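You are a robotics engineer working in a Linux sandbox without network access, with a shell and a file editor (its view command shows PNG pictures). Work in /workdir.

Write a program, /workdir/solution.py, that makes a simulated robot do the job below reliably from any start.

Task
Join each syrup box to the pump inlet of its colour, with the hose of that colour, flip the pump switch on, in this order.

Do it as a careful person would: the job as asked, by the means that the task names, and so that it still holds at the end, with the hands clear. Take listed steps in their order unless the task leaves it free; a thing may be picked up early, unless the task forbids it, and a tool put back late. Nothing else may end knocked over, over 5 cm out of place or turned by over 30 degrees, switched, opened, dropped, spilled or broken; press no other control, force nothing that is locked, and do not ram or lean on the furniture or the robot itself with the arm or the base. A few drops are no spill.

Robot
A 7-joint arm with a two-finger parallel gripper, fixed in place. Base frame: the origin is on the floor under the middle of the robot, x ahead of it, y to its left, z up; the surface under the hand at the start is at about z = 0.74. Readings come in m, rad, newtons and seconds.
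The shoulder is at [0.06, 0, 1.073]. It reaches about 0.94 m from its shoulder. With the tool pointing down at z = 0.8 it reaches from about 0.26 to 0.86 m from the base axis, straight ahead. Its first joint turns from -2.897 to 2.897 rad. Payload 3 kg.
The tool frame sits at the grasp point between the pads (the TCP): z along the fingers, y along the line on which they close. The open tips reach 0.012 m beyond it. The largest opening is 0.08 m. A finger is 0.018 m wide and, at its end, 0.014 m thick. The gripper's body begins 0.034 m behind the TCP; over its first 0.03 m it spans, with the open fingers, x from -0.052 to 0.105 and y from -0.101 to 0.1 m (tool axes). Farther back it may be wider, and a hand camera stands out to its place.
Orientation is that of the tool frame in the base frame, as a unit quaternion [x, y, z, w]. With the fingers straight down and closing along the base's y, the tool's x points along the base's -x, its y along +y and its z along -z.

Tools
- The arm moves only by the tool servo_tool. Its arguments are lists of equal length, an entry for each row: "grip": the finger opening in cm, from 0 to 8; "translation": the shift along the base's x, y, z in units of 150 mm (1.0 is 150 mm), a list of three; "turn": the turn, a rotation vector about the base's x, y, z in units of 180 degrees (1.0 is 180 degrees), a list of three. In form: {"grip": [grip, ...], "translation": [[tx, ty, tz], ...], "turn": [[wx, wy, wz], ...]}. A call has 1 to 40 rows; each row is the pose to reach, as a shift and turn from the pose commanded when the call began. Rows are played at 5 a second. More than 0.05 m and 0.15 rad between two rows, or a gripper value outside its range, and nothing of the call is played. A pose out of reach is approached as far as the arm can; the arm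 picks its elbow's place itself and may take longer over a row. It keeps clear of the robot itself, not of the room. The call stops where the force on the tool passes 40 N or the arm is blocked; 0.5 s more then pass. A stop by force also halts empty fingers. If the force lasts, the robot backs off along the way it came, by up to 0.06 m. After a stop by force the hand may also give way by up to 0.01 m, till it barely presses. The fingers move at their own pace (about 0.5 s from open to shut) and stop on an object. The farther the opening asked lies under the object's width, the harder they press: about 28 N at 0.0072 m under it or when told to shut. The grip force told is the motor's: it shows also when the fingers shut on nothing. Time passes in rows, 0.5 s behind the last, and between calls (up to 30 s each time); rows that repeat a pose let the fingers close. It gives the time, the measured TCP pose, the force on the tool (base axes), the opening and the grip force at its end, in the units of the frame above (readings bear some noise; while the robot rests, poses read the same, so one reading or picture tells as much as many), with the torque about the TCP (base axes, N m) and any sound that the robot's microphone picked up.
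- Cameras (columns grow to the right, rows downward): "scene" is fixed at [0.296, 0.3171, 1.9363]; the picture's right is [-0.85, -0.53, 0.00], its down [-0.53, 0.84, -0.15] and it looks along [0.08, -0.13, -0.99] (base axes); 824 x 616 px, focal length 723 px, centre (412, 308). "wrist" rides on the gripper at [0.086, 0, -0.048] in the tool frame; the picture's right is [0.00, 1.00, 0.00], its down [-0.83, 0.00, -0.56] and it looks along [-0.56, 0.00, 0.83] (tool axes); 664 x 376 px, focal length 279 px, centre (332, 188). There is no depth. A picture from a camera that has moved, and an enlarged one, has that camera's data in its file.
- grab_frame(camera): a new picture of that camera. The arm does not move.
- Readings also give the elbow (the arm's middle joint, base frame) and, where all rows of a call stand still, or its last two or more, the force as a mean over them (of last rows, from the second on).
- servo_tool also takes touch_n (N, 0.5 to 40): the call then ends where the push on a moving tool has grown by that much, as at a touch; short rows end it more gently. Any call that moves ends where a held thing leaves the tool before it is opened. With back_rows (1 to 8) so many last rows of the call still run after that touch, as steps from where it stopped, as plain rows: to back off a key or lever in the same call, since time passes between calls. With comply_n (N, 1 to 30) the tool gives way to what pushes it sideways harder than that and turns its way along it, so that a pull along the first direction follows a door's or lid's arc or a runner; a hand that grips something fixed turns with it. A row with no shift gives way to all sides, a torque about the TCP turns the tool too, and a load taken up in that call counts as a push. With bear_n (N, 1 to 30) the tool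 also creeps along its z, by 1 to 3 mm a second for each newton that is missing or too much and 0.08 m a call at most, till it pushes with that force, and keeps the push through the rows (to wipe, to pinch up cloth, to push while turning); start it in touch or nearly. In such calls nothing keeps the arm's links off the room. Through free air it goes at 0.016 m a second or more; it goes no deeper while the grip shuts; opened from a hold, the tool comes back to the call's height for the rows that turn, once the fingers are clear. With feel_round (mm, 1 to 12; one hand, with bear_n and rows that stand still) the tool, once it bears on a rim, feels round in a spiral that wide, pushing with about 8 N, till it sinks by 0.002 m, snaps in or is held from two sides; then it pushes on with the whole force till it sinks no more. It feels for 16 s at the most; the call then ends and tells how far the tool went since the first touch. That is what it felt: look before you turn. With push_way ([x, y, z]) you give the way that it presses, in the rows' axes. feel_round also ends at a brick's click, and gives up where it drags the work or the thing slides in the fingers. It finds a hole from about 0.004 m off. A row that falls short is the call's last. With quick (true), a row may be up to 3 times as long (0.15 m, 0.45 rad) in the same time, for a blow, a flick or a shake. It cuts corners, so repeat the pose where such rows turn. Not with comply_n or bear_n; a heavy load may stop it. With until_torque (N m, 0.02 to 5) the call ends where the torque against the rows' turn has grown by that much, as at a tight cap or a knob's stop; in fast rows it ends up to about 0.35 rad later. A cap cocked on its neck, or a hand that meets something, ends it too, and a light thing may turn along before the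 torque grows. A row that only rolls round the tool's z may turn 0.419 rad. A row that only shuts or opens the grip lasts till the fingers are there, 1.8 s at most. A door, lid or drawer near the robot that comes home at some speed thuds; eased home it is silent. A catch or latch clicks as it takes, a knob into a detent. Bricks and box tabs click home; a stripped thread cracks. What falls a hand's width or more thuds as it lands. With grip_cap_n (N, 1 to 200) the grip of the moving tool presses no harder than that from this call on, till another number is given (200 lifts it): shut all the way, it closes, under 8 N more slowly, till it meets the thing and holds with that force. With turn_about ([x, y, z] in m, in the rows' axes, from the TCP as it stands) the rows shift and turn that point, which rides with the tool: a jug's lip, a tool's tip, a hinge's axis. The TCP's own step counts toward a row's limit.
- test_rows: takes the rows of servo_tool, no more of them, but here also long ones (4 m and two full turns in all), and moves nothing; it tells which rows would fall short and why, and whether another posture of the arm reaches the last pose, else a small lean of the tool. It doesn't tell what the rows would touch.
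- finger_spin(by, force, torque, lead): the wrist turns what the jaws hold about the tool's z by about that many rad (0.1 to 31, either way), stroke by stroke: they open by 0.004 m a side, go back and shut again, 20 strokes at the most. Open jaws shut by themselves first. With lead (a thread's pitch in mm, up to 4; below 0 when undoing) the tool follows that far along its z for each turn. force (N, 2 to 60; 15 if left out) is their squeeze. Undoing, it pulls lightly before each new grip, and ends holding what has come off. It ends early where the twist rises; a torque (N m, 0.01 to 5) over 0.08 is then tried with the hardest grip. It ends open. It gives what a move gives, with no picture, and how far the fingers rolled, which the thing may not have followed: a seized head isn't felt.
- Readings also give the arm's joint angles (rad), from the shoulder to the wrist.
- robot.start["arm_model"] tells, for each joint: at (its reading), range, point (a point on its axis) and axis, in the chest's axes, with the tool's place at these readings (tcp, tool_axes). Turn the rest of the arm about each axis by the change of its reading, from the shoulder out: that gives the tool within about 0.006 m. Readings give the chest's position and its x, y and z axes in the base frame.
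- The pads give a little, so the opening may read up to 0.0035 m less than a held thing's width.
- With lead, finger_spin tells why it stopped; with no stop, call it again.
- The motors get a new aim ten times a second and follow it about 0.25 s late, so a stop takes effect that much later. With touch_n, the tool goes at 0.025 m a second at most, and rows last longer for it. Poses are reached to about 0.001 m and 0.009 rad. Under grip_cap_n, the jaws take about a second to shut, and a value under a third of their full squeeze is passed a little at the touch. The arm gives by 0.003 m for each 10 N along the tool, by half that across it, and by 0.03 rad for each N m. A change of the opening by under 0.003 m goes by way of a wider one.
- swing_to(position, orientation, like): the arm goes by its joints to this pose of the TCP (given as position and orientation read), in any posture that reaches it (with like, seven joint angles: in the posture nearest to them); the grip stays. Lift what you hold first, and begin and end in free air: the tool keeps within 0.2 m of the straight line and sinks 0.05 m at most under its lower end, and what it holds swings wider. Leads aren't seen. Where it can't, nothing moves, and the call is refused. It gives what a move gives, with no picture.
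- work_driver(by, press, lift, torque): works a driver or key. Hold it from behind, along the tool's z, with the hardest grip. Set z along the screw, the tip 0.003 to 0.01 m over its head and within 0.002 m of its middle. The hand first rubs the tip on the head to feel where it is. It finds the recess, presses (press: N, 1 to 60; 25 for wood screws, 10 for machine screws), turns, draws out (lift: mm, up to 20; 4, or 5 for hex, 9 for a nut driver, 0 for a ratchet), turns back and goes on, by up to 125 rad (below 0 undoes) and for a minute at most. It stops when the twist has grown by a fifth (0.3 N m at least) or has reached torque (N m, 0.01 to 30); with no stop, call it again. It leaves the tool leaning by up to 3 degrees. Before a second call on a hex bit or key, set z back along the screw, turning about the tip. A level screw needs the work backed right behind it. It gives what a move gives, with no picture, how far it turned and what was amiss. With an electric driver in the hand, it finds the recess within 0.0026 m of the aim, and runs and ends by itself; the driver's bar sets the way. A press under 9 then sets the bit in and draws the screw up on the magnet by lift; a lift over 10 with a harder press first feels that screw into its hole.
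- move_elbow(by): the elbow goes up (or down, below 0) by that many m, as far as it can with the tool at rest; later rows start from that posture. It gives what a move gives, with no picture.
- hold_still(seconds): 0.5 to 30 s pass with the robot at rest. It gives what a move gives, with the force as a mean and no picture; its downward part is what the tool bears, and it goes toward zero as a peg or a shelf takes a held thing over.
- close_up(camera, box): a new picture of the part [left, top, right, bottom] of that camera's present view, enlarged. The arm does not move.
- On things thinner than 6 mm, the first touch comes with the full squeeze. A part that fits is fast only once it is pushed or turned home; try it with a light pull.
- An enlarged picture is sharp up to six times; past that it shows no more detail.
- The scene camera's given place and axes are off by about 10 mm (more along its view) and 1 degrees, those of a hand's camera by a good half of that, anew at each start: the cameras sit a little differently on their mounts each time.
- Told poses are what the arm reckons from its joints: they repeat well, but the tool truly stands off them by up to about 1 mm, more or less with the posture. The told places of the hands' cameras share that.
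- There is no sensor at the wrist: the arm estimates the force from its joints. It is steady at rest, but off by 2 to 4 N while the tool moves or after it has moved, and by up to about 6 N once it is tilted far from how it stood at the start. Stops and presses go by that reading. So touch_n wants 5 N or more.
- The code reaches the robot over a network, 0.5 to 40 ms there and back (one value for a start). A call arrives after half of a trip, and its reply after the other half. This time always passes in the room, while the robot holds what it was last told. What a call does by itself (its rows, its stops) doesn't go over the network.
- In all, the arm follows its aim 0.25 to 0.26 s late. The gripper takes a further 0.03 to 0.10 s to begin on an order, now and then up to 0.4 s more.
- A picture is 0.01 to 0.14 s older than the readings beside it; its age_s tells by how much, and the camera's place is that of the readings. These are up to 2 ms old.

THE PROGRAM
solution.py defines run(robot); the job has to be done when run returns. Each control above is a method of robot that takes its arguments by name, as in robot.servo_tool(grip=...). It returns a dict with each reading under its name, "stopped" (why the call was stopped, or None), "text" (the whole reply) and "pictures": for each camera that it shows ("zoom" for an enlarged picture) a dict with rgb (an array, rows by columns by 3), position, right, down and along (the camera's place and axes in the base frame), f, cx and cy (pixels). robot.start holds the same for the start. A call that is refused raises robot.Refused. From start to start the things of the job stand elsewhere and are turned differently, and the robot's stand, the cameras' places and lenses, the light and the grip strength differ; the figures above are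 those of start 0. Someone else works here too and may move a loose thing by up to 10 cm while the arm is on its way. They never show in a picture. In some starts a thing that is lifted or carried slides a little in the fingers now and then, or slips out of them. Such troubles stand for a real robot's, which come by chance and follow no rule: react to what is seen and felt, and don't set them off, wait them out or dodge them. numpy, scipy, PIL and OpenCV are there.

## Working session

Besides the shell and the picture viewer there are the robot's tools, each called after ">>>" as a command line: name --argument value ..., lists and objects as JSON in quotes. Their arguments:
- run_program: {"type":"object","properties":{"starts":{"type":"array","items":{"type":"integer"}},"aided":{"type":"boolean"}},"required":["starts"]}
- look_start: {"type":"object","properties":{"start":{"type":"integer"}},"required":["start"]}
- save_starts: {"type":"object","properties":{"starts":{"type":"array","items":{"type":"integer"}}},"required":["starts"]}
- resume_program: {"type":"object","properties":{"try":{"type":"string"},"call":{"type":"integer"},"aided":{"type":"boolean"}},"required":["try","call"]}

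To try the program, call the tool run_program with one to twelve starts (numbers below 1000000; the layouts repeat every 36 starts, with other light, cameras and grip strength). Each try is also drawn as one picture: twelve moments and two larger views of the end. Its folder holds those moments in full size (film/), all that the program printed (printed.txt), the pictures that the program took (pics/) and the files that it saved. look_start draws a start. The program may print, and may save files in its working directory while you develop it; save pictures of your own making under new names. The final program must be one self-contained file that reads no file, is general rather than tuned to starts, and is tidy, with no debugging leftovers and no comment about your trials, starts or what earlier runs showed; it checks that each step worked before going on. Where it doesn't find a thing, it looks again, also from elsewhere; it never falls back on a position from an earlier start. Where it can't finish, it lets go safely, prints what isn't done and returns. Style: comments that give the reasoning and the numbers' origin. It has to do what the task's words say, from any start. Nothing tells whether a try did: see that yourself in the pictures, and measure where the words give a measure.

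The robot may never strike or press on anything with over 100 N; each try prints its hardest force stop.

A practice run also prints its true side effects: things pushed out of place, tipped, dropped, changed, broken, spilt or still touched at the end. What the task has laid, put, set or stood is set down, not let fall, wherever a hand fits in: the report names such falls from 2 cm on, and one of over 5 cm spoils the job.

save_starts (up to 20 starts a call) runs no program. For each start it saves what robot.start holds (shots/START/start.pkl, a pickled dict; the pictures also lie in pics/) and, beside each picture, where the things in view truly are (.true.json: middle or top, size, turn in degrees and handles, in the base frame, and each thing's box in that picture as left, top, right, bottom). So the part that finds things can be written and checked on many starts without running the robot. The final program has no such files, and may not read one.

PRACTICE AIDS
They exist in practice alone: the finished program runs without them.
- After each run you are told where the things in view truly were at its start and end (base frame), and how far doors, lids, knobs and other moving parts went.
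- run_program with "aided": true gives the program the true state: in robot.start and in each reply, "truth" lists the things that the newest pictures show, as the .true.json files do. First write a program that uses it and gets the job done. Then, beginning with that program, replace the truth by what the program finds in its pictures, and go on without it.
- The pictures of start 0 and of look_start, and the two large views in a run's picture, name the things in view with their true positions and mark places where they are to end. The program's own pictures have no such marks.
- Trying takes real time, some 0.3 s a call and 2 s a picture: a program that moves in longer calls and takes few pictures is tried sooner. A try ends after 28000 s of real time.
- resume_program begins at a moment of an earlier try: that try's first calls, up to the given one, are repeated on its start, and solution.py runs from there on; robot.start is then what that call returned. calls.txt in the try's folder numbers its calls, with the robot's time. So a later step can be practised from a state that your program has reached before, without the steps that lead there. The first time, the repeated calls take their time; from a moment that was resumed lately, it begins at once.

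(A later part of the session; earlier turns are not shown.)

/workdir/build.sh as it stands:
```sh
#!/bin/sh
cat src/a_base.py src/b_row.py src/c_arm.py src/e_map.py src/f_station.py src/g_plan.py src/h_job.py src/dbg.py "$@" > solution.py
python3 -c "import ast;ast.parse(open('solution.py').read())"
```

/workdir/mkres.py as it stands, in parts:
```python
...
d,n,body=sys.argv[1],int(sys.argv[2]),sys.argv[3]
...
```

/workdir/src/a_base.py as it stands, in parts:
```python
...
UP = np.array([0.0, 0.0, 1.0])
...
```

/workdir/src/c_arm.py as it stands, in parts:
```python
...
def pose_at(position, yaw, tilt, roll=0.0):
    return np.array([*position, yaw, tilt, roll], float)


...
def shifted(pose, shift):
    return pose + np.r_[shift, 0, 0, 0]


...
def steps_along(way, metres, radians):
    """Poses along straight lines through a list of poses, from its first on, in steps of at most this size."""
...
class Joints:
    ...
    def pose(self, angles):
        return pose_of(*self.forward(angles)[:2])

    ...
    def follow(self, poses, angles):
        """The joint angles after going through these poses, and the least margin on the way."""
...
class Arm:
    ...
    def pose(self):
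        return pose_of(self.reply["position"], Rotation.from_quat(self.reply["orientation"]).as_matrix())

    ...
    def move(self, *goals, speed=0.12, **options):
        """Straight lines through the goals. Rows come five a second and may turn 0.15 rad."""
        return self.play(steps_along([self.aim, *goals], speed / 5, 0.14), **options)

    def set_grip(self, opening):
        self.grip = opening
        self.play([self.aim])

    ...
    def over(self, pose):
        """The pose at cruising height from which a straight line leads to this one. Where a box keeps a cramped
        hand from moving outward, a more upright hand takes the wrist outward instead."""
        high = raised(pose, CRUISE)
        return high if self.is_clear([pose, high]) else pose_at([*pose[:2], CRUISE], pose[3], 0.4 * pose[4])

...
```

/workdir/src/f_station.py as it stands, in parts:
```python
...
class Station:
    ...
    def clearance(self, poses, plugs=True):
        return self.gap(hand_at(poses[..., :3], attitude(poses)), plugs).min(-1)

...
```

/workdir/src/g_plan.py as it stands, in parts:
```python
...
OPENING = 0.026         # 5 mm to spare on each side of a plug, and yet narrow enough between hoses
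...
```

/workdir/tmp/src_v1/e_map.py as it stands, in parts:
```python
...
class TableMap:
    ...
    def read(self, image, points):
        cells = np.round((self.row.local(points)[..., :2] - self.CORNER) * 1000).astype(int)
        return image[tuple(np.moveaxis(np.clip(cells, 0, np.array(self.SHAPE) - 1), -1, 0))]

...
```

```bash
cd /workdir; cat src/g_plan.py src/dbg.py; cat src/b_row.py
```

```text
# ------------------------------------------------------------------------------------- Choosing the next step
# Plans are compared by cost. A cost of about 1 stands for one drawback that may well spoil the step.

# The fingers lean toward a plug's tip, so that the hand's body stays clear of the pump and of the taller boxes.
# With much more than 30 degrees the camera would meet the table while the plug is picked up.
TILTS = {"inlet": np.radians(20), "box": np.radians(29)}
GRIP_BEHIND = 0.0125    # the TCP is so far behind a plug's middle: the finger tips then stop short of the port
OPENING = 0.026         # 5 mm to spare on each side of a plug, and yet narrow enough between hoses
CARRY = PORT_Z + 0.05   # a plug is carried over the joined hoses, and low enough to leave its own hose slack
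HOSE_SPAN = 0.31        # how far a plug lies from the joined end of its wavy hose
# What the hand needs on the table: the open fingers, those round a plug, and the camera behind a plug.
FOOTPRINT = grid(np.linspace(-0.009, 0.009, 4), np.linspace(-0.026, 0.026, 9), [0.0])
AROUND_PLUG = np.r_[FOOTPRINT - [0.0075, 0, 0], grid(np.linspace(-0.028, 0.022, 6), [0.0], [0.0])]
UNDER_CAMERA = grid([-0.137, -0.122, -0.107], [-0.012, 0, 0.012], [0.0])


def grips_at(points, yaws, tilt, behind=0.0):
    """Poses with the finger tips 1 mm over the table and the TCP so far behind these points."""
    yaws = np.asarray(yaws, float)
    poses = np.zeros(yaws.shape + (6,))
    poses[..., 0] = points[..., 0] - behind * np.cos(yaws)
    poses[..., 1] = points[..., 1] - behind * np.sin(yaws)
    poses[..., 2] = TABLE + 0.001 + 0.009 * np.sin(tilt) + 0.012 * np.cos(tilt)
    poses[..., 3], poses[..., 4] = yaws, tilt
    return poses


def about_face(poses, turned):
    """Where turned, the same lean of the fingers with the camera on the other side."""
    return np.where(np.asarray(turned)[..., None], poses * [1, 1, 1, 1, -1, -1] + [0, 0, 0, np.pi, 0, 0], poses)


def shortfall(value, wanted):
    """1 for none of what is wanted, falling to 0 for all of it."""
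    return np.maximum(1 - value / wanted, 0)


def awkward(poses):
    """A cost for poses within 20 degrees of the last joint's ends, within 0.1 m of full reach, or cramped."""
    radius = np.linalg.norm(poses[..., :2] - SHOULDER[:2], axis=-1)
    return (5 * np.maximum(abs(facing(poses) - np.radians(45)) - np.radians(145), 0)
            + 30 * np.maximum(radius - 0.76, 0) + 20 * cramp(poses))


class End:
    """A free end of a hose and the port that it belongs in. The root is the hose's other end. A plug that is not
    seen is a guess; it may be hanging over the table's edge."""

    def __init__(self, port, face, plug, root, seen, hanging=False):
        self.port, self.face, self.plug, self.root = port, face, plug, root
        self.seen, self.hanging = seen, hanging
        self.colour, self.kind = port
        self.turned = self.needs_turning(grips_at(plug.centre, plug.yaw, 0.0))

    def winding(self, poses):
        """The facing from which the hand turns the plug to its port the short way; the long way curls the hose."""
        return wrap(poses[..., 3] - self.face.yaw) + wrap(self.face.yaw - azimuth_of(poses))

    def needs_turning(self, poses):
        """The last joint turns only 119 degrees to the right. Beyond 90 the hand takes the plug with its camera
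        ahead, which then passes over the pump; it could not pass over a box."""
        return (self.kind == "inlet") & (self.winding(poses) < np.radians(-90))

    def grip(self, plug, tilt=None):
        return about_face(grips_at(plug.centre, plug.yaw, tilt or TILTS[self.kind], GRIP_BEHIND), self.turned)

    def journey(self):
        """The hand's rough way from the plug to the port."""
        pick = self.grip(self.plug)
        before, home = (about_face(pose_at(self.face.world([u, 0, z]), self.face.yaw, TILTS[self.kind]), self.turned)
                        for u, z in ((-0.075, CARRY), (-0.02, PORT_Z + PLUG_RADIUS)))
        return [pick, *steps_along([shifted(pick, (CARRY - pick[2]) * UP), before], 0.15, 0.7), home]


class Planner:
    """The hand is 0.2 m wide, so it cannot take a plug that lies near the boxes, nor one that lies against another
    hose or off the table. Such a hose is first taken wherever it lies free, and laid where its plug does."""
    MOVE_COST = 2.5  # a move gains less than a join, so any fair join goes first

    def __init__(self, arm, station):
        self.arm, self.station = arm, station
        # Attempts at each port, fetches of its hanging end, and all places gripped: no attempt is just repeated.
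        self.attempts, self.fallen, self.tried = Counter(), Counter(), []
        self.random = np.random.default_rng(0)

    def ends(self, table, colour):
        """The plugs are alike, so the outer end of a loose hose goes to the box and the inner one to the pump."""
        station, points = self.station, table.hoses[colour]
        anchor = station.anchor(colour)
        if len(points) < 100:  # a map has 40 points for each cm of hose
            return
        if anchor:
            roots = {"box" if anchor == "inlet" else "inlet": station.ports[colour, anchor].world([-0.04, 0, PORT_Z])}
        else:
            order = np.argsort(station.side_of(colour) * station.row.local(points)[:, 1])
            roots = {"box": np.median(points[order[:40]], 0), "inlet": np.median(points[order[-40:]], 0)}
        for kind, root in roots.items():
            port, face = (colour, kind), station.ports[colour, kind]
            last = np.median(points[np.argsort(table.lengths(colour, root)(points))[-40:]], 0)
            span = np.linalg.norm(last - root)
            plugs = [plug for plug in table.plugs[colour] if anchor or np.linalg.norm(plug.centre - root) > span / 2]
            if plugs:
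                yield End(port, face, max(plugs, key=lambda plug: np.linalg.norm(plug.centre - root)), root, True)
                continue
            yaw, off_table = bearing(last - root), station.row.local(last)[0] < station.edge + 0.01
            last = last + off_table * max(HOSE_SPAN - span, 0) * heading(yaw)
            yield End(port, face, Plug(last, yaw), root, False, off_table and span < HOSE_SPAN - 0.05)

    def urgency(self, end):
        """Loose hoses go first, from the table's edge inward and with their inlet ends, which draws each of them
        out of the others' way. Second ends follow from the outermost inlet inward, as their hoses lie in that
        order. An end that keeps failing waits for the others."""
        station = self.station
        cost = 0.1 * self.attempts[end.port] ** 2
        if station.anchor(end.colour):
            slot = station.row.local(station.ports[end.colour, "inlet"].origin)[1]
            return cost + 8 + 10 * (INLET_SLOTS[-1] - abs(slot))
        lane = station.row.local((end.plug.centre + end.root) / 2)[0] - station.edge
        return cost + 5 * lane + 5 * (end.kind == "box")

    def tries_at(self, point):
        return sum(np.linalg.norm(point[:2] - spot[:2]) < 0.012 for spot in self.tried)

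    def choose(self, table, colours, may_move):
        """The end to work on and the way on which to move its hose, or None for that if its plug can be taken."""
        ends = [end for colour in colours for end in self.ends(table, colour)]
        plans = [(self.pick_cost(table, end) + self.urgency(end), end, None) for end in ends]
        for end in sorted(ends, key=self.urgency):
            if may_move and self.MOVE_COST + self.urgency(end) < min(plan[0] for plan in plans):
                cost, way = (self.fetch if self.station.anchor(end.colour) else self.shift)(table, end)
                plans.append((self.MOVE_COST + self.urgency(end) + 0.3 * cost, end, way))
        plans = [plan for plan in plans if plan[0] < (np.inf if may_move else self.MOVE_COST)]
        return min(plans, key=lambda plan: plan[0])[1:] if plans else (None, None)

    def pick_cost(self, table, end):
        """The cost of taking the plug as it lies. The map is good to about 3 mm, so that much room is the least."""
        if not end.seen:
            return np.inf
        station, plug = self.station, end.plug
        pose, spot = end.grip(plug), pose_at(plug.centre, plug.yaw, 0.0)
        clearance, beside = station.clearance(pose), table.room(end.colour, spot, AROUND_PLUG)
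        inside = station.row.local(plug.centre)[0] - station.edge
        DBG.log('pick?', end.port, np.round(station.row.local(plug.centre) * 1e3), 'yaw %.0f facing %.0f' % (np.degrees(wrap(plug.yaw - station.row.yaw)), np.degrees(facing(pose))), 'turned' * int(end.turned), 'clear %.3f beside %.3f' % (clearance, beside), self.tries_at(plug.centre))
        if (clearance < 0.005 or beside < 0.003 or inside < -0.005 or self.tries_at(plug.centre) > 1
                or (end.winding(pose) < np.radians(-115) and not end.turned)
                or not self.arm.reaches(raised(pose, CRUISE), pose)):
            return np.inf
        return (shortfall(beside, 0.008) + 10 * cramp(pose)
                + 0.3 * shortfall(table.room(end.colour, spot, UNDER_CAMERA), 0.005))

    def hose_grips(self, table, end):
        """Poses that take hold of this end's plug or of a plain piece of its hose, with their costs. Best is an
        upright hand square to a straight piece that lies on the table, clear of the other hoses."""
        station, colour, points = self.station, end.colour, table.hoses[end.colour]
        tree, holds, poses, costs = cKDTree(points[:, :2]), [], [], []
        if end.seen:
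            holds = [(end.plug.world([x, 0, 0]), end.plug.yaw, 0.8, [0]) for x in (-0.008, 0.002, 0.012)]
        for seed in points[np.unique(np.round(points[:, :2] / 0.008), axis=0, return_index=True)[1]]:
            middle = points[tree.query_ball_point(seed[:2], 0.008)].mean(0)
            # A piece twice as long as a finger is wide; a bend or a second strand makes it too broad.
            piece = points[tree.query_ball_point(middle[:2], 0.018)]
            if len(piece) < 20:
                continue
            spreads, axes = np.linalg.eigh(np.cov(piece[:, :2].T))
            width, length = np.sqrt(12 * abs(spreads))
            if width < 0.015 and length > 0.026:
                holds.append((middle, bearing(axes[:, 1]), 60 * width, [-20, 0, 20]))
        for middle, yaw, cost, skews in holds:
            for way, skew, tilt in grid([0, np.pi], np.radians(skews), np.radians([0, 25])):
                pose = grips_at(middle, yaw + way + skew, tilt, 0.007 * tilt)
                pose[2] = max(pose[2], middle[2] - 0.003)
                poses.append(pose)
                costs.append(cost + 15 * (middle[2] - TABLE) + abs(skew) + tilt + self.tries_at(middle))
        poses, costs = np.reshape(poses, (-1, 6)), np.array(costs)
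        if len(poses):
            beside = table.room(colour, poses, FOOTPRINT)
            costs += shortfall(beside, 0.008) + 2 * (beside < 0.003) + awkward(poses)
            costs += 2 * shortfall(station.row.local(poses[:, :3])[:, 0] - station.edge, 0.008)
            costs[station.clearance(poses) < 0.006] = np.inf
        return poses, costs

    def landing_costs(self, table, end, centres, yaws):
        """How badly the plug would lie at these places for being taken. A hose that is let go springs back by
        some centimetres, so that much room is asked for. Each further attempt chooses a little more at random."""
        picks = grips_at(centres, yaws, TILTS[end.kind], GRIP_BEHIND)
        picks = about_face(picks, end.needs_turning(picks))
        return (3 * shortfall(self.station.clearance(picks), 0.03) + awkward(picks)
                + 3 * shortfall(table.room(end.colour, grips_at(centres, yaws, 0.0), AROUND_PLUG), 0.04) ** 1.5
                + 2 * shortfall(self.station.row.local(centres)[:, 0] - self.station.edge, 0.06)
                + 0.1 * self.attempts[end.port] * self.random.standard_normal(len(centres)))

    def first_open(self, plans):
        """The cheapest of these (cost, way) that is clear and within reach."""
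        for cost, way in sorted(plans, key=lambda plan: plan[0])[:40]:
            if (cost < np.inf and self.station.clearance(np.array(steps_along(way, 0.02, 0.2))).min() > 0.005
                    and self.arm.reaches(raised(way[0], CRUISE), *way)):
                DBG.shift(self.station, cost, way)
                return cost, way
        return np.inf, None

    def shift(self, table, end):
        """Draws a loose hose over the table as a whole, to where the plug at this end lies free. The hose is stiff
        enough to be reckoned as rigid."""
        station, row, plug = self.station, self.station.row, end.plug
        points = table.hoses[end.colour][::20]
        # Another loose hose that touches this one may come along.
        own = cKDTree(table.hoses[end.colour][:, :2])
        towed = [table.hoses[other][::20] for other in HUES if len(table.hoses[other]) and not station.anchor(other)
                 and np.sort(own.query(table.hoses[other][:, :2])[0])[:10].max() < 0.004]
        u, v, turns = grid(np.arange(station.edge + 0.04, -0.08, 0.01),
                           row.local(plug.centre)[1] + np.arange(-0.2, 0.21, 0.02),
                           np.radians([0, 10, -10, 25, -25, 50, -50])).T
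        centres = row.world(np.c_[u, v, np.full(len(u), plug.centre[2])])
        body, convoy = (spun(np.vstack([*part, plug.centre]) - plug.centre, turns) + centres[:, None]
                        for part in ([points], towed))
        length = np.linalg.norm(centres - plug.centre, axis=1)
        inward = station.side_of(end.colour) * (row.local(plug.centre)[1] - v)
        # Wanted: a short but real move, not toward the other side's hoses, with all of it on the table (whose
        # ends are 0.64 m from the pump's middle) and off the boxes.
        costs = (self.landing_costs(table, end, centres, plug.yaw + turns)
                 + 2 * abs(turns) + 3 * length + 2 * (length < 0.02) + 30 * np.maximum(inward, 0)
                 + shortfall(row.local(body)[..., 0].min(1) - station.edge, 0.03)
                 + shortfall(row.local(convoy)[..., 0].min(1) - station.edge, 0.03)
                 + 40 * np.maximum(abs(row.local(body)[..., 1]).max(1) - 0.58, 0)
                 + 0.5 * shortfall(station.gap(body).min(1), 0.015))
        best = np.argsort(costs)[:100]
        grips, grip_costs = self.hose_grips(table, end)
        # The nearer the grip is to the plug, the surer the plug follows it.
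        grip_costs += 6 * np.linalg.norm(grips[:, :3] - plug.centre, axis=1) + 0.2 * abs(wrap(grips[:, 3] - row.yaw))
        plans = []
        for k in np.argsort(grip_costs)[:80]:
            grip = grips[k]
            goals = np.tile(grip, (len(best), 1))
            goals[:, :2] = (centres[best] + spun(grip[:3] - plug.centre, turns[best])[:, 0])[:, :2]
            goals[:, 3] += turns[best]
            along = (goals[:, :3] - grip[:3]) @ row.axes[:, 1]
            # A piece of over 0.15 m that is pushed ahead of the fingers veers off.
            ahead = (np.sign(along)[:, None] * ((points - grip[:3]) @ row.axes[:, 1])).max(1)
            total = (grip_costs[k] + costs[best] + awkward(goals) + 60 * abs(along) * np.maximum(ahead - 0.15, 0)
                     + 0.7 * shortfall(table.room(end.colour, goals, FOOTPRINT), 0.005)
                     + shortfall(row.local(goals[:, :3])[:, 0] - station.edge, 0.02))
            for j in np.argsort(total)[:2]:
                # Lifted over its neighbours, the hose goes mostly lengthwise first, to get out from among them.
                corner = shifted(grip + 0.3 * (goals[j] - grip), 0.4 * along[j] * row.axes[:, 1])
                way = [grip, *(shifted(pose, 0.02 * UP) for pose in (grip, corner, goals[j])), goals[j]]
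                plans.append((total[j], way))
                DBG.note(way, end, centres[best[j]], plug.yaw + turns[best[j]])
        return self.first_open(plans)

    def fetch(self, table, end):
        """Lifts a hose that is joined at one end, swings it round that end and lays it along the table. The spoke
        runs from the joined end to the grip, and the tail from there to the plug."""
        station, row, root = self.station, self.station.row, end.root
        toward = np.sign((station.ports[end.port].origin - root) @ row.axes[:, 1])
        sides, angles, bends = grid([1, -1], np.radians([35, 45, 55, 65, 75]), np.radians([0, 15, 30, 45])).T
        outward = row.yaw + np.pi
        spokes, tails = outward - sides * angles, outward - sides * (angles + bends)
        # A hanging tail has bends that are not seen. Each time it falls off again, it is turned farther in.
        extra = end.hanging * np.radians(15 + 25 * (self.fallen[end.port] % 3))
        grips, grip_costs = self.hose_grips(table, end)
        # At rest the hose's waves shorten it by up to 15 %. The farther out the grip, the shorter the loose tail.
        spans = np.maximum(np.linalg.norm(grips[:, :3] - root, axis=1), 0.85 * table.lengths(end.colour, root)(grips))
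        grip_costs = np.where(spans > 0.13, grip_costs + 8 * np.maximum(0.28 - spans, 0)
                              + 25 * np.maximum(0.19 - spans, 0), np.inf)
        plans = []
        for k in np.argsort(grip_costs)[:60]:
            # The spoke stays 4 % slack on the table and 8 % in the air, since 11 N would pull the plug out.
            grip, span = grips[k], 0.96 * spans[k]
            tail = np.linalg.norm(end.plug.centre - grip[:3]) if end.seen else max(HOSE_SPAN - spans[k], 0.03)
            now = end.plug.yaw if end.hanging else bearing(end.plug.world([0.03 * end.seen, 0, 0]) - grip[:3])
            goals = np.tile(grip, (len(tails), 1))
            goals[:, :3] = root + np.sqrt(span ** 2 - 0.03 ** 2) * spun([1.0, 0, 0], spokes)[:, 0]
            goals[:, 2] = grips_at(root, 0.0, grip[4])[2]
            goals[:, 3] += wrap(tails - now) - sides * extra
            centres = goals[:, :3] + tail * spun([1.0, 0, 0], tails)[:, 0]
            # Wanted: the plug 0.14 m before the boxes, where the hand fits, in a new place and on its port's side.
            total = (grip_costs[k] + self.landing_costs(table, end, centres, tails) + awkward(goals)
                     + 15 * abs(row.local(centres)[:, 0] + 0.14) + abs(bends - np.radians(25))
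                     + 2 * end.seen * shortfall(np.linalg.norm(centres - end.plug.centre, axis=1), 0.05)
                     + (4 if end.kind == "box" else 1) * (sides != toward)
                     + 0.5 * shortfall(table.room(end.colour, goals, FOOTPRINT), 0.005))
            total[station.clearance(goals) < 0.008] = np.inf
            # The tail droops under its plug, so the hand goes high and tips it up, both in step with its length.
            hub = np.r_[root[:2], TABLE + 0.04 + 0.75 * tail]
            radius = np.sqrt(max((0.96 * span) ** 2 - (hub[2] - PORT_Z) ** 2, 0.06 ** 2))
            first, leaning = bearing(grip[:3] - root), turn(np.cross(heading(now), UP), 3.3 * tail) @ attitude(grip)
            for j in np.argsort(total)[:2]:
                arch = [pose_of(hub + radius * heading(first + share * wrap(spokes[j] - first)),
                                turn(UP, share * (goals[j, 3] - grip[3])) @ leaning) for share in np.linspace(0, 1, 4)]
                way = [grip, shifted(grip, 0.02 * UP), *arch, shifted(goals[j], 0.02 * UP), goals[j]]
                plans.append((total[j], way))
                DBG.note(way, end, centres[j], tails[j])
        return self.first_open(plans)


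import pickle as _pk
class DBG:
    n = 0
    rings = []
    verbose = True
    @staticmethod
    def arm(a):
        l = a.reply
        if DBG.verbose:
            p = a.pose
            DBG.log('  t%.1f' % l['t'], np.round(p[:3], 4).tolist(), np.round(np.degrees(p[3:]), 1).tolist(), 'F', l['wrist_force'], 'w', l['gripper_width'], 'q', np.round(l['joint angles'], 1).tolist(), (l['stopped'] or '')[:75], l.get('heard', ''), l.get('the tool went since the first touch', ''), *[v for k, v in l.items() if 'out of reach' in k])
    @staticmethod
    def log(*a):
        with open('log.txt', 'a') as f: print(*a, file=f)
    @staticmethod
    def save(name, obj):
        _pk.dump(obj, open('d%03d_%s.pkl' % (DBG.n, name), 'wb')); DBG.n += 1


def _dbgdraw(table, station):
    cols = {'red': (0, 0, 255), 'brown': (30, 60, 110), 'orange': (0, 140, 255), 'yellow': (0, 220, 220), 'green': (0, 170, 0), 'blue': (255, 80, 0)}
    row = station.row; v = table.views[0]
    side = np.sign(np.mean([row.local(w.origin)[1] for w in table.views]))
    v0 = 0.58 if side > 0 else 0.2
    pts = row.world(grid(0.03 - np.arange(330) / 1000, v0 - np.arange(780) / 1000, [0.748])).reshape(330, 780, 3)
    real = np.clip(v.sample(v.image, pts)[..., ::-1] * 190, 0, 255).astype(np.uint8)
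    im = np.full((330, 780, 3), 235, np.uint8); im[int((0.03 - station.edge) * 1000):] = 170
    def cell(p):
        l = row.local(p); return int((v0 - l[1]) * 1000), int((0.03 - l[0]) * 1000)
    for c in LABELS:
        for p in table.hoses[c]:
            w = min(max(p[2] - 0.75, 0) / 0.05, 0.7); x, y = cell(p)
            if 0 <= x < 779 and 0 <= y < 329: im[y:y + 2, x:x + 2] = np.array(cols[c]) * (1 - w) + 235 * w
    for c in LABELS:
        for p in table.plugs[c]:
            cv2.arrowedLine(im, cell(p.centre), cell(p.centre + 0.035 * heading(p.yaw)), (0, 0, 0), 2)
            cv2.putText(im, '%d' % round((p.centre[2] - TABLE) * 1000), cell(p.centre + 0.012 * row.axes[:, 0]), 0, 0.45, (0, 0, 0), 1)
    for f in station.ports.values(): cv2.line(im, cell(f.world([0, -0.015, 0])), cell(f.world([0, 0.015, 0])), (0, 0, 0), 2)
    DBG.cell = cell
    return real, im
def _dbgmap(table, station):
    DBG.last = 'm%03d.png' % DBG.n; DBG.pair = _dbgdraw(table, station); v = table.views[0]
    cv2.imwrite(DBG.last, np.hstack(DBG.pair))
    DBG.log('MAP m%03d' % DBG.n)
    DBG.save('map', ([dict(rgb=v.rgb, position=v.told_origin, right=v.told_axes[:, 0], down=v.told_axes[:, 1], along=v.told_axes[:, 2], f=v.f, cx=v.centre[0], cy=v.centre[1]) for v in table.views], v.white, DBG.eyes.mount, (station.row.origin, station.row.yaw), station.edge, {k: (f.origin, f.yaw) for k, f in station.ports.items()}, set(station.seated)))
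DBG.map = _dbgmap


def _dbghand(job, name):
    P = job.robot.close_up(camera='wrist', box=[249, 270, 415, 364])['pictures']['zoom']
    cv2.imwrite('h%03d_%s.png' % (DBG.n, name), P['rgb'][::2, ::2, ::-1]); DBG.n += 1
DBG.hand = _dbghand



def _dbgboth(job, name):
    P = job.robot.grab_frame(camera='wrist')['pictures']['wrist']['rgb']
    sc = View(job.robot.start['pictures']['scene']); c = sc.project(job.arm.aim[:3] * [1, 1, 0] + 0.78 * UP)
    x, y = int(np.clip(c[0] - 165, 0, 824 - 330)), int(np.clip(c[1] - 123, 0, 616 - 247))
    Q = job.robot.close_up(camera='scene', box=[x, y, x + 330, y + 247])['pictures']['zoom']['rgb']
    cv2.imwrite('b%03d_%s.jpg' % (DBG.n, name), np.hstack([P, cv2.resize(Q, (503, 376))])[..., ::-1]); DBG.n += 1
DBG.both = _dbgboth

DBG.notes = {}
DBG.note = lambda way, *a: DBG.notes.__setitem__(id(way), (way, a))
DBG.plans = lambda p: None
DBG.trouble = lambda: DBG.log('TROUBLE', __import__('sys').exc_info()[1])
DBG.end = lambda job: print(dict(Counter(job.arm.sounds)))
def _dbgshift(st, cost, way):
    end, centre, yaw = DBG.notes[id(way)][1]; DBG.notes.clear()
    row = st.row; L = lambda p: np.round(row.local(p[:3])[:2] * 1e3); A = lambda a: round(np.degrees(wrap(a - row.yaw)))
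    grip, goal = way[0], way[-1]
    DBG.log('fetch?' if len(way) > 5 else 'shift?', end.port, 'seen' if end.seen else 'GUESS', 'cost %.1f' % cost, 'plug', L(end.plug.centre), A(end.plug.yaw), 'to', L(centre), A(yaw), 'grip', L(grip), A(grip[3]), round(np.degrees(grip[4])), 'z%.0f' % ((grip[2] - TABLE) * 1e3), 'to', L(goal), A(goal[3]))
    if hasattr(DBG, 'pair'):
        im = DBG.pair[0]
        cv2.arrowedLine(im, DBG.cell(grip[:3]), DBG.cell(goal[:3]), (255, 0, 255), 1)
        cv2.line(im, DBG.cell(grip[:3] + 0.026 * heading(grip[3] + np.pi / 2)), DBG.cell(grip[:3] - 0.026 * heading(grip[3] + np.pi / 2)), (255, 0, 255), 2)
        cv2.arrowedLine(im, DBG.cell(centre), DBG.cell(centre + 0.03 * heading(yaw)), (255, 255, 0), 2)
        cv2.imwrite(DBG.last, np.hstack(DBG.pair))
DBG.shift = _dbgshift

def _dbgfit(views, plug, fitted):
    ims = []
    for v in views:
        im = np.clip(v.image[..., ::-1] * 200, 0, 255).astype(np.uint8).copy()
        p = fitted or plug
        for q in v.project(p.world(p.borders(v.origin)[0])): cv2.circle(im, (int(q[0]), int(q[1])), 1, (0, 255, 0) if fitted else (255, 0, 255), -1)
        ims.append(im[:, 144:520])
    cv2.imwrite('f%03d.jpg' % DBG.n, np.hstack(ims)); DBG.n += 1
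DBG.fit = _dbgfit
def find_row(views):
    """The row's frame to about 2 cm, with a score of 2.5 at best. Seen from above, the row is a dark pump between
    two runs of cardboard with coloured labels along their front; that pattern is tried at every place and yaw."""
    step, reach = 0.01, 1.3
    line = np.arange(-reach, reach, step)
    plane = grid(line, line, [0.0]).reshape(len(line), len(line), 3)
    maps = np.zeros((3, len(line), len(line)), np.float32)
    for view in views:
        card = cv2.inRange(view.hsv, *np.transpose(CARDBOARD)).astype(np.float32) / 255
        label = np.float32((view.labels() > BARE) & (view.hsv[..., 1] > 0.4)) * (1 - card)
        dark = ((view.hsv[..., 2] < 0.6) & (view.hsv[..., 1] < 0.3)).astype(np.float32)
        for k, (mask, z) in enumerate(((card, BOX_TOP), (label, BOX_TOP), (dark, PUMP_TOP))):
            maps[k] = np.maximum(maps[k], view.sample(cv2.blur(mask, (5, 5)), plane + z * UP))
    patch = np.arange(-45, 46) * step
    patch = grid(patch, patch, [0.0]).reshape(91, 91, 3)
    best = (-np.inf, None)
    for yaw in np.radians(np.arange(-180, 180, 2)):
        u, v, _ = np.moveaxis(Frame((0, 0), yaw).local(patch), -1, 0)
        boxes = (abs(v) > PUMP_HALF) & (abs(v) < ROW_HALF)
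        card = boxes & (u > LABEL_DEPTH) & (u < BOX_DEPTH)
        label = boxes & (u > 0) & (u < LABEL_DEPTH)
        # The last 4 cm of the pump's top carry white caps.
        pump = (abs(v) < PUMP_HALF) & (u > 0) & (u < PUMP_DEPTH - 0.04)
        share = [m / m.sum() for m in (card, label, pump)]
        kernels = (share[0] - 0.5 * share[1] - share[2], share[1] - share[0], 0.5 * share[2])
        score = sum(cv2.filter2D(m, -1, k.astype(np.float32), borderType=cv2.BORDER_CONSTANT)
                    for m, k in zip(maps, kernels))
        # The ports face the robot and lie within its reach.
        ahead = plane @ heading(yaw)
        score[(ahead < 0.3) | (np.linalg.norm(plane, axis=-1) > 1.0)] = -np.inf
        at = np.unravel_index(score.argmax(), score.shape)
        if score[at] > best[0]:
            best = (score[at], Frame(plane[at], yaw))
    return best


def circle(radius, count):
    """Points on a circle in a port's face."""
    angles = np.arange(count) * 2 * np.pi / count
    return radius * np.stack([0 * angles, np.cos(angles), np.sin(angles)], -1)


def find_rings(view, face, radius, depth, side, turns=(0.0,), count=1):
    """The clearest white rings within these spans of depth and side from a face, each as (the colour inside it,
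    its frame, pixels on its line)."""
    scale = view.f / np.linalg.norm(face.world([0, np.mean(side), PORT_Z]) - view.origin)
    # What is white and under 4 mm wide, blurred by 1 mm so that a search in steps of 1.5 to 2 mm cannot miss it.
    lines = cv2.morphologyEx(view.image.min(-1), cv2.MORPH_TOPHAT, disc(max(int(0.004 * scale) | 1, 5)))
    soft = cv2.GaussianBlur(np.minimum(lines / 0.2, 1), (0, 0), 0.001 * scale)
    centres = face.world(grid(np.arange(*depth, 0.002), np.arange(*side, 0.0015), [PORT_Z]))
    yaws, scores = face.yaw + np.array(turns), []
    for yaw in yaws:
        # Unlike lettering, a ring has no white just inside or outside it.
        around = [view.sample(soft, centres[:, None] + circle(share * radius, points) @ turn(UP, yaw).T).mean(1)
                  for share, points in ((1.0, 24), (0.7, 12), (1.25, 12))]
        scores.append(around[0] - 0.5 * (around[1] + around[2]))
    yaws, scores = yaws[np.argmax(scores, 0)], np.max(scores, 0)
    pixels, rings = view.project(centres), []
    while len(rings) < count and scores.max() > 0.08:
        best = scores.argmax()
        ring = Frame(centres[best], yaws[best])
        hue, saturation, value = np.median(
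            view.sample(view.hsv, ring.world(circle(0.7 * radius, 24) + PORT_Z * UP), cv2.INTER_NEAREST), 0)
        label = label_of(hue, saturation * value)
        colour = next((colour for colour in HUES if LABELS[colour] == label), None)
        rings.append((colour, ring, ring_pixels(view, lines, ring, radius)))
        scores[np.linalg.norm(pixels - pixels[best], axis=1) < 1.4 * radius * scale] = 0
    return rings


def ring_pixels(view, lines, face, radius):
    """The middle of the white line on each of 60 spokes, left out where it is hidden or is not one thin line."""
    centre = face.world(PORT_Z * UP)
    radii = radius + np.linspace(-0.0035, 0.0035, 57)
    spokes = circle(1.0, 60) @ face.axes.T
    profiles = view.sample(lines, centre + spokes[:, None] * radii[:, None])
    peak = profiles.max(1, keepdims=True)
    weight = np.maximum(profiles - 0.6 * peak, 0) + 1e-9
    at = weight @ radii / weight.sum(1)
    spread = np.sqrt(np.maximum(weight @ radii ** 2 / weight.sum(1) - at ** 2, 0))
    good = (peak[:, 0] > 0.06) & (spread < 0.0006)
    return view.project(centre + spokes * at[:, None])[good]


def ring_misfit(view, pixels, face, radius, z=PORT_Z):
    """By how many mm the pixels miss a ring on this face. On the true ring they miss by 0.1 to 0.2 mm."""
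    centre = face.world(z * UP)
    return 1000 * (np.linalg.norm(view.on_plane(pixels, centre, face.axes[:, 0]) - centre, axis=1) - radius)
```

```bash
cd /workdir; cat mont.py; python3 - <<'E'
import cv2,numpy as np
ims=[cv2.imread('runs/032_start45/s%d.jpg'%k) for k in range(6)]
cv2.imwrite('tmp/m.png',np.vstack([np.hstack(ims[:3]),np.hstack(ims[3:])]))
E
ls runs/032_start45 runs/032_start45/film
```

```text
import sys,cv2,numpy as np
def mont(ims,cols,w,out,labels=None):
    t=[]
    for i,im in enumerate(ims):
        if isinstance(im,str): im=cv2.imread(im)
        h=int(im.shape[0]*w/im.shape[1])
        im=cv2.resize(im,(w,h),interpolation=cv2.INTER_AREA if w<im.shape[1] else cv2.INTER_CUBIC)
        if labels: cv2.putText(im,str(labels[i]),(4,16),0,0.55,(255,255,0),2)
        t.append(im)
    H=max(a.shape[0] for a in t)
    t=[np.pad(a,((0,H-a.shape[0]),(0,0),(0,0))) for a in t]
    while len(t)%cols: t.append(np.zeros_like(t[0]))
    cv2.imwrite(out,np.vstack([np.hstack(t[i:i+cols]) for i in range(0,len(t),cols)]))
if __name__=='__main__':
    import os
    f=sys.argv[4:]
    mont(f,int(sys.argv[2]),int(sys.argv[3]),sys.argv[1],[os.path.basename(x)[:14] for x in f])
runs/032_start45:
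calls.txt
film
film.png
log.txt
pics
printed.txt
s0.jpg
s1.jpg
s2.jpg
s3.jpg
s4.jpg
s5.jpg
solution.py

runs/032_start45/film:
00_0s.png
01_24s.png
02_66s.png
03_87s.png
04_117s.png
05_176s.png
06_226s.png
07_321s.png
08_400s.png
09_504s.png
10_701s.png
11_750s.png
```

View /workdir/tmp/m.png

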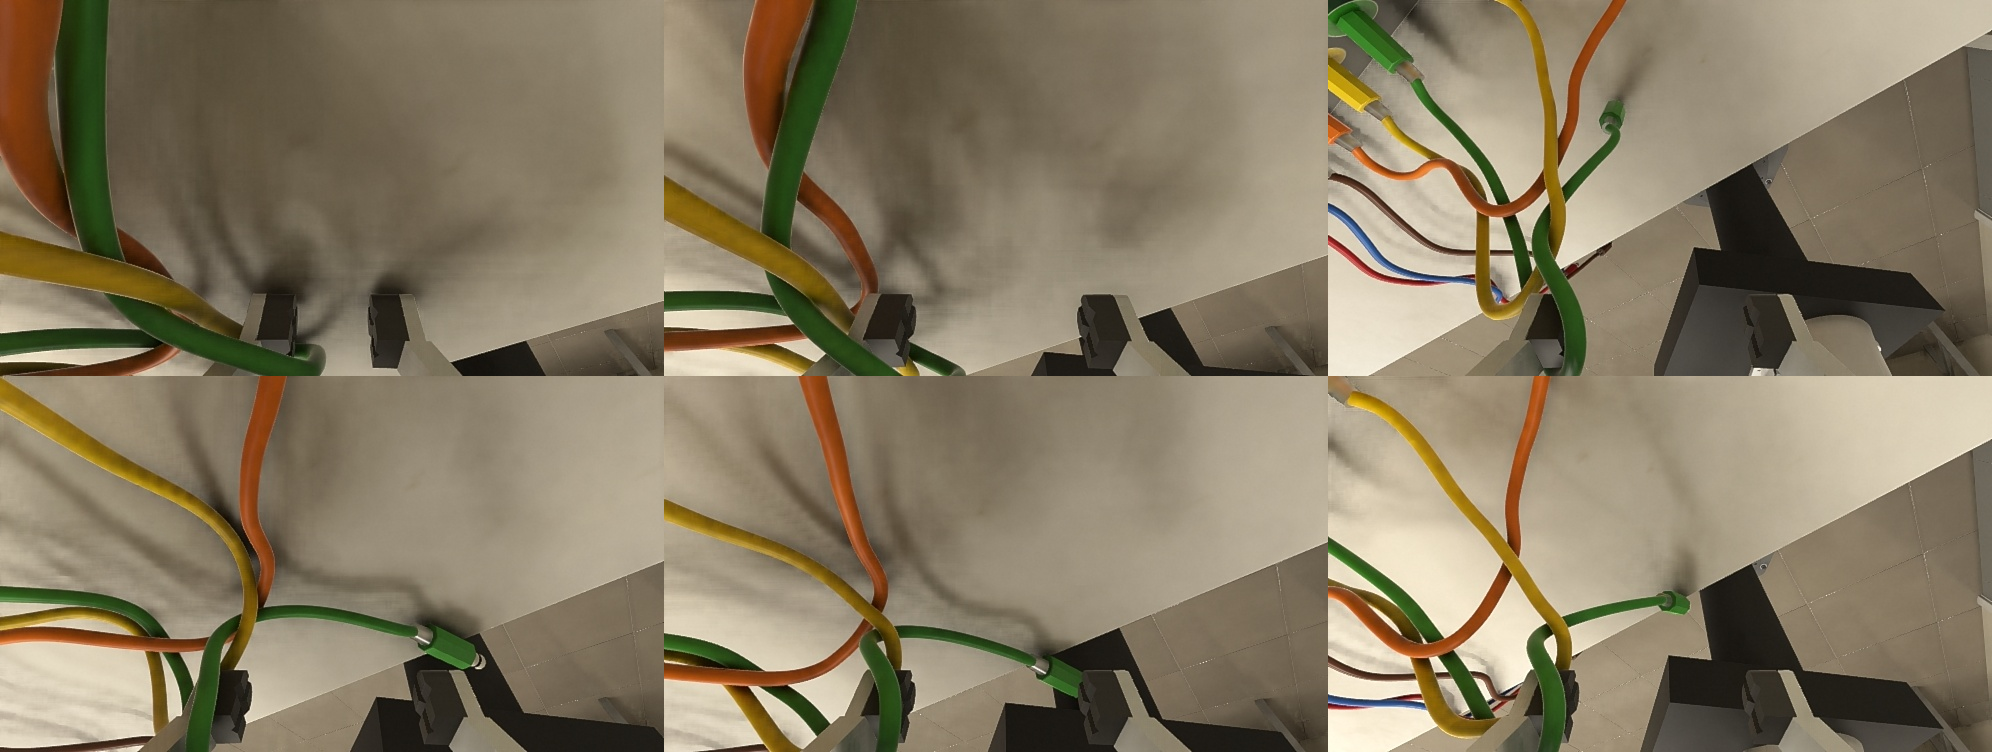

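View /workdir/runs/032_start45/film.png

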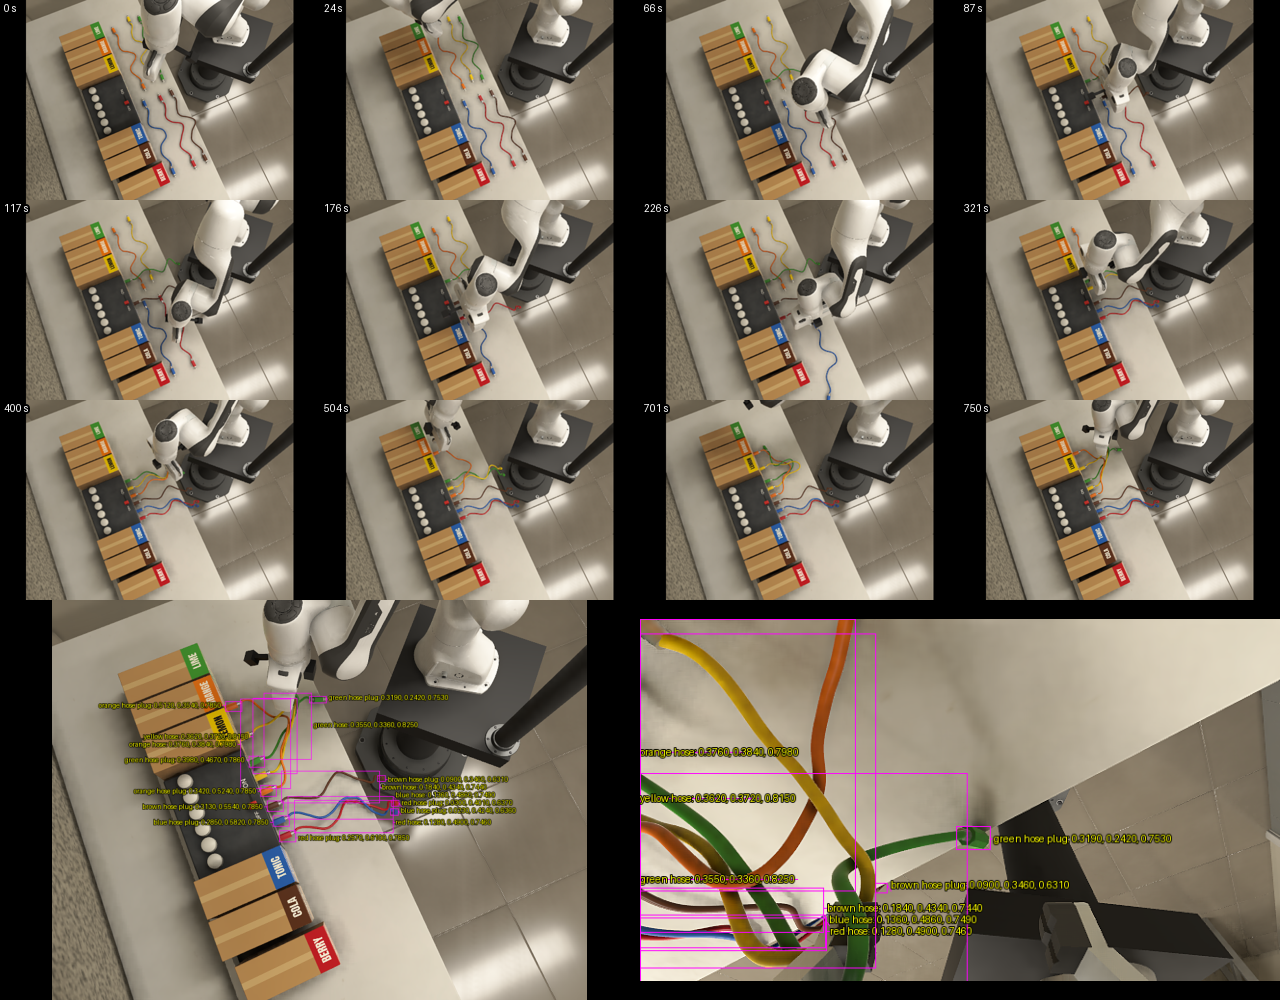

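```bash
cd /workdir; cat mkres.py; cat > tmp/exp_tail.py <<'E'

    arm=job.arm; arm.grip=0
    def shot(n):
        P=robot.grab_frame(camera='wrist')['pictures']['wrist']['rgb']
        cv2.imwrite('s%d.jpg'%n,P[...,::-1])
        print(n,np.round(arm.pose[:3],3),np.round(np.degrees(arm.pose[3:])),arm.force,arm.reply['ft_torque'],(arm.reply['stopped'] or '')[:40],arm.sounds)
    arm.set_grip(OPENING)
    arm.move(shifted(arm.aim, 0.016 * UP), speed=0.08); arm.set_grip(0.06)
    p0=arm.aim; low=shifted(p0,0.03*UP); rest=arm.force
    arm.move(low,arm.over(low),touch_n=6); shot(0)
    top=shifted(arm.aim,-0.03*UP)
    n=1
    for tilt,roll in VARIANTS:
        q=pose_at(top[:3],top[3],np.radians(tilt),np.radians(roll))
        print(tilt,roll,st.clearance(q),arm.joints.follow(steps_along([top,q],0.1,0.3),arm.angles)[1])
        if st.clearance(q)<0.004: continue
        arm.move(top,q,speed=0.05,touch_n=10); shot(n); n+=1
        ok=arm.move(shifted(arm.aim,(1.0-arm.aim[2])*UP),touch_n=6); shot(n); n+=1
        if ok: print('FREE'); break
        arm.move(q,speed=0.06)
E
python3 - <<'E'
h=open('tmp/res_head.py').read()
print(h[-300:])
E
tail -5 tmp/res_head.py | cut -c1-150; grep -n "def run" tmp/res2.py
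```

```text
# mkres.py RUNDIR MAPNUMBER 'python body' : builds solution.py that resumes with the station of that map; prints the call number
import sys,pickle,base64,re,os
d,n,body=sys.argv[1],int(sys.argv[2]),sys.argv[3]
pics,*rest=pickle.load(open(f'{d}/d{n:03d}_map.pkl','rb'))
k=int(re.search(r'start(\d+)',d).group(1))%36
s=pickle.load(open(f'shots/{k}/start.pkl','rb'))
blob=base64.b64encode(pickle.dumps((rest,{x:s[x] for x in ('arm_model','chest position','chest axes')}))).decode()
open('tmp/res.py','w').write(f'''
def run(robot):
    import base64
    (white,mount,row,edge,ports,seated),model=_pk.loads(base64.b64decode("{blob}"))
    robot.start.update(robot.hold_still(seconds=0.5)); robot.start.update(model)
    robot.start["pictures"]={{c:robot.grab_frame(camera=c)["pictures"][c] for c in ("wrist","scene")}}
    job=Job(robot); job.eyes.white,job.eyes.mount=white,mount
    st=Station(Frame(*row)); st.edge=edge; st.ports={{k:Frame(*v) for k,v in ports.items()}}; st.seated=seated
    job.station,job.arm.gap,job.planner=st,st.gap,Planner(job.arm,st); job.arm.grip=OPENING
'''+''.join('    '+l+'\n' for l in body.split(';'))+'    print(len(st.seated),job.arm.sounds)\n')
os.system('./build.sh tmp/res.py')
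L=open(d+'/log.txt').read().split('\n'); i=L.index('MAP m%03d'%n)
t=next(float(l.split()[0][1:]) for l in L[i::-1] if l.startswith('  t'))
print([l.split()[0] for l in open(d+'/calls.txt') if float(l.split()[1])<=t+0.01 and 'swing' in l or 'servo' in l and float(l.split()[1])<=t+0.01][-1],t)
res"][c] for c in ("wrist","scene")}
    job=Job(robot); job.eyes.white,job.eyes.mount=white,mount
    st=Station(Frame(*row)); st.edge=edge; st.ports={k:Frame(*v) for k,v in ports.items()}; st.seated=seated
    job.station,job.arm.gap,job.planner=st,st.gap,Planner(job.arm,st); job.arm.grip=OPENING

    robot.start.update(robot.hold_still(seconds=0.5)); robot.start.update(model)
    robot.start["pictures"]={c:robot.grab_frame(camera=c)["pictures"][c] for c in ("wrist","scene")}
    job=Job(robot); job.eyes.white,job.eyes.mount=white,mount
    st=Station(Frame(*row)); st.edge=edge; st.ports={k:Frame(*v) for k,v in ports.items()}; st.seated=seated
    job.station,job.arm.gap,job.planner=st,st.gap,Planner(job.arm,st); job.arm.grip=OPENING
2:def run(robot):
```

```bash
cd /workdir; (echo "VARIANTS=[(55,0),(-55,0),(0,50),(0,-50)]"; cat tmp/res_head.py tmp/exp_tail.py) > tmp/res2.py; ./build.sh tmp/res2.py
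```

```text
(no output)
```

>>> resume_program --try "031_start45" --call 485

```text
start 45: the program ran to its end; ended at 773 s after 28 calls; force stops 0; side effects: sy green hose is still touched; picture: runs/033_start45/film.png
truly, at the start (base frame, m): brown hose middle [0.041, 0.55, 0.744]; brown hose plug middle [-0.088, 0.673, 0.748], turned 48.0 degrees; brown hose plug middle [0.175, 0.433, 0.748], turned -132.0 degrees; orange hose middle [0.452, 0.339, 0.744]; orange hose plug middle [0.318, 0.457, 0.748], turned 49.0 degrees; orange hose plug middle [0.589, 0.226, 0.748], turned -131.0 degrees; red hose middle [0.082, 0.596, 0.744]; red hose plug middle [-0.047, 0.718, 0.748], turned 48.0 degrees; red hose plug middle [0.216, 0.479, 0.748], turned -132.0 degrees; green hose middle [0.364, 0.242, 0.744]; green hose plug middle [0.248, 0.377, 0.748], turned 42.0 degrees; green hose plug middle [0.485, 0.112, 0.748], turned -138.0 degrees; blue hose middle [0.154, 0.658, 0.744]; blue hose plug middle [0.03, 0.787, 0.748], turned 45.0 degrees; blue hose plug middle [0.281, 0.535, 0.748], turned -135.0 degrees; yellow hose middle [0.417, 0.264, 0.744]
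truly, at the end (base frame, m): brown hose middle [0.184, 0.434, 0.744]; brown hose plug middle [0.09, 0.346, 0.631], turned 152.0 degrees; brown hose plug middle [0.313, 0.554, 0.785], turned -45.0 degrees; orange hose middle [0.376, 0.388, 0.804]; orange hose plug middle [0.342, 0.525, 0.785], turned -43.0 degrees; orange hose plug middle [0.512, 0.354, 0.785], turned -47.0 degrees; red hose middle [0.128, 0.49, 0.746]; red hose plug middle [0.03, 0.401, 0.637], turned 154.0 degrees; red hose plug middle [0.257, 0.61, 0.785], turned -45.0 degrees; green hose middle [0.355, 0.356, 0.849]; green hose plug middle [0.397, 0.466, 0.787], turned -43.0 degrees; green hose plug middle [0.37, 0.326, 0.766], turned -61.0 degrees; blue hose middle [0.136, 0.486, 0.749]; blue hose plug middle [0.023, 0.424, 0.636], turned 136.0 degrees; blue hose plug middle [0.285, 0.582, 0.785], turned -46.0 degrees; yellow hose middle [0.358, 0.384, 0.823]
0 [0.353 0.299 0.909] [-170.   -0.    0.] [-0.3  0.3 -3.4] [0.13, -0.09, 0.05] stopped in row 7: the force on the tool  []
55 0 0.02624427132052011 0.5094912123273025
1 [0.353 0.298 0.879] [-170.   55.   -0.] [ 1.3  0.  -1.9] [0.15, -0.08, 0.1]  []
2 [0.353 0.299 0.904] [-171.   55.    0.] [ 1.8  3.  -4. ] [0.06, -0.04, 0.21] stopped in row 2: the force on the tool  []
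-55 0 0.09133394115186162 0.27567130779632043
3 [0.352 0.298 0.879] [-170.  -55.    0.] [-2.1  1.6  0.9] [0.12, 0.18, -0.07]  []
4 [0.353 0.298 0.929] [-170.  -55.    1.] [ 0.6  4.1 -2. ] [0.05, 0.19, -0.22] stopped in row 3: the force on the tool  []
0 50 0.035925398246136726 0.5060882356280101
5 [0.353 0.298 0.88 ] [-171.   -1.   50.] [ 0.3  1.  -0.2] [0.17, -0.03, -0.1]  []
6 [0.353 0.298 0.959] [-171.   -1.   50.] [ 2.1  2.8 -2.4] [0.14, -0.11, -0.2] stopped in row 5: the force on the tool  []
0 -50 0.0967710709710527 -0.160589717798457
7 [0.352 0.3   0.879] [-170.   -1.  -50.] [ 0.6  3.4 -4. ] [0.12, 0.07, 0.32]  []
8 [0.352 0.3   0.897] [-170.   -1.  -49.] [ 1.3  5.4 -7.3] [0.12, -0.06, 0.19] stopped in row 2: the force on the tool  []
```

```bash
cd /workdir; python3 mont.py tmp/m.png 3 600 runs/033_start45/s?.jpg
```

```text
(no output)
```

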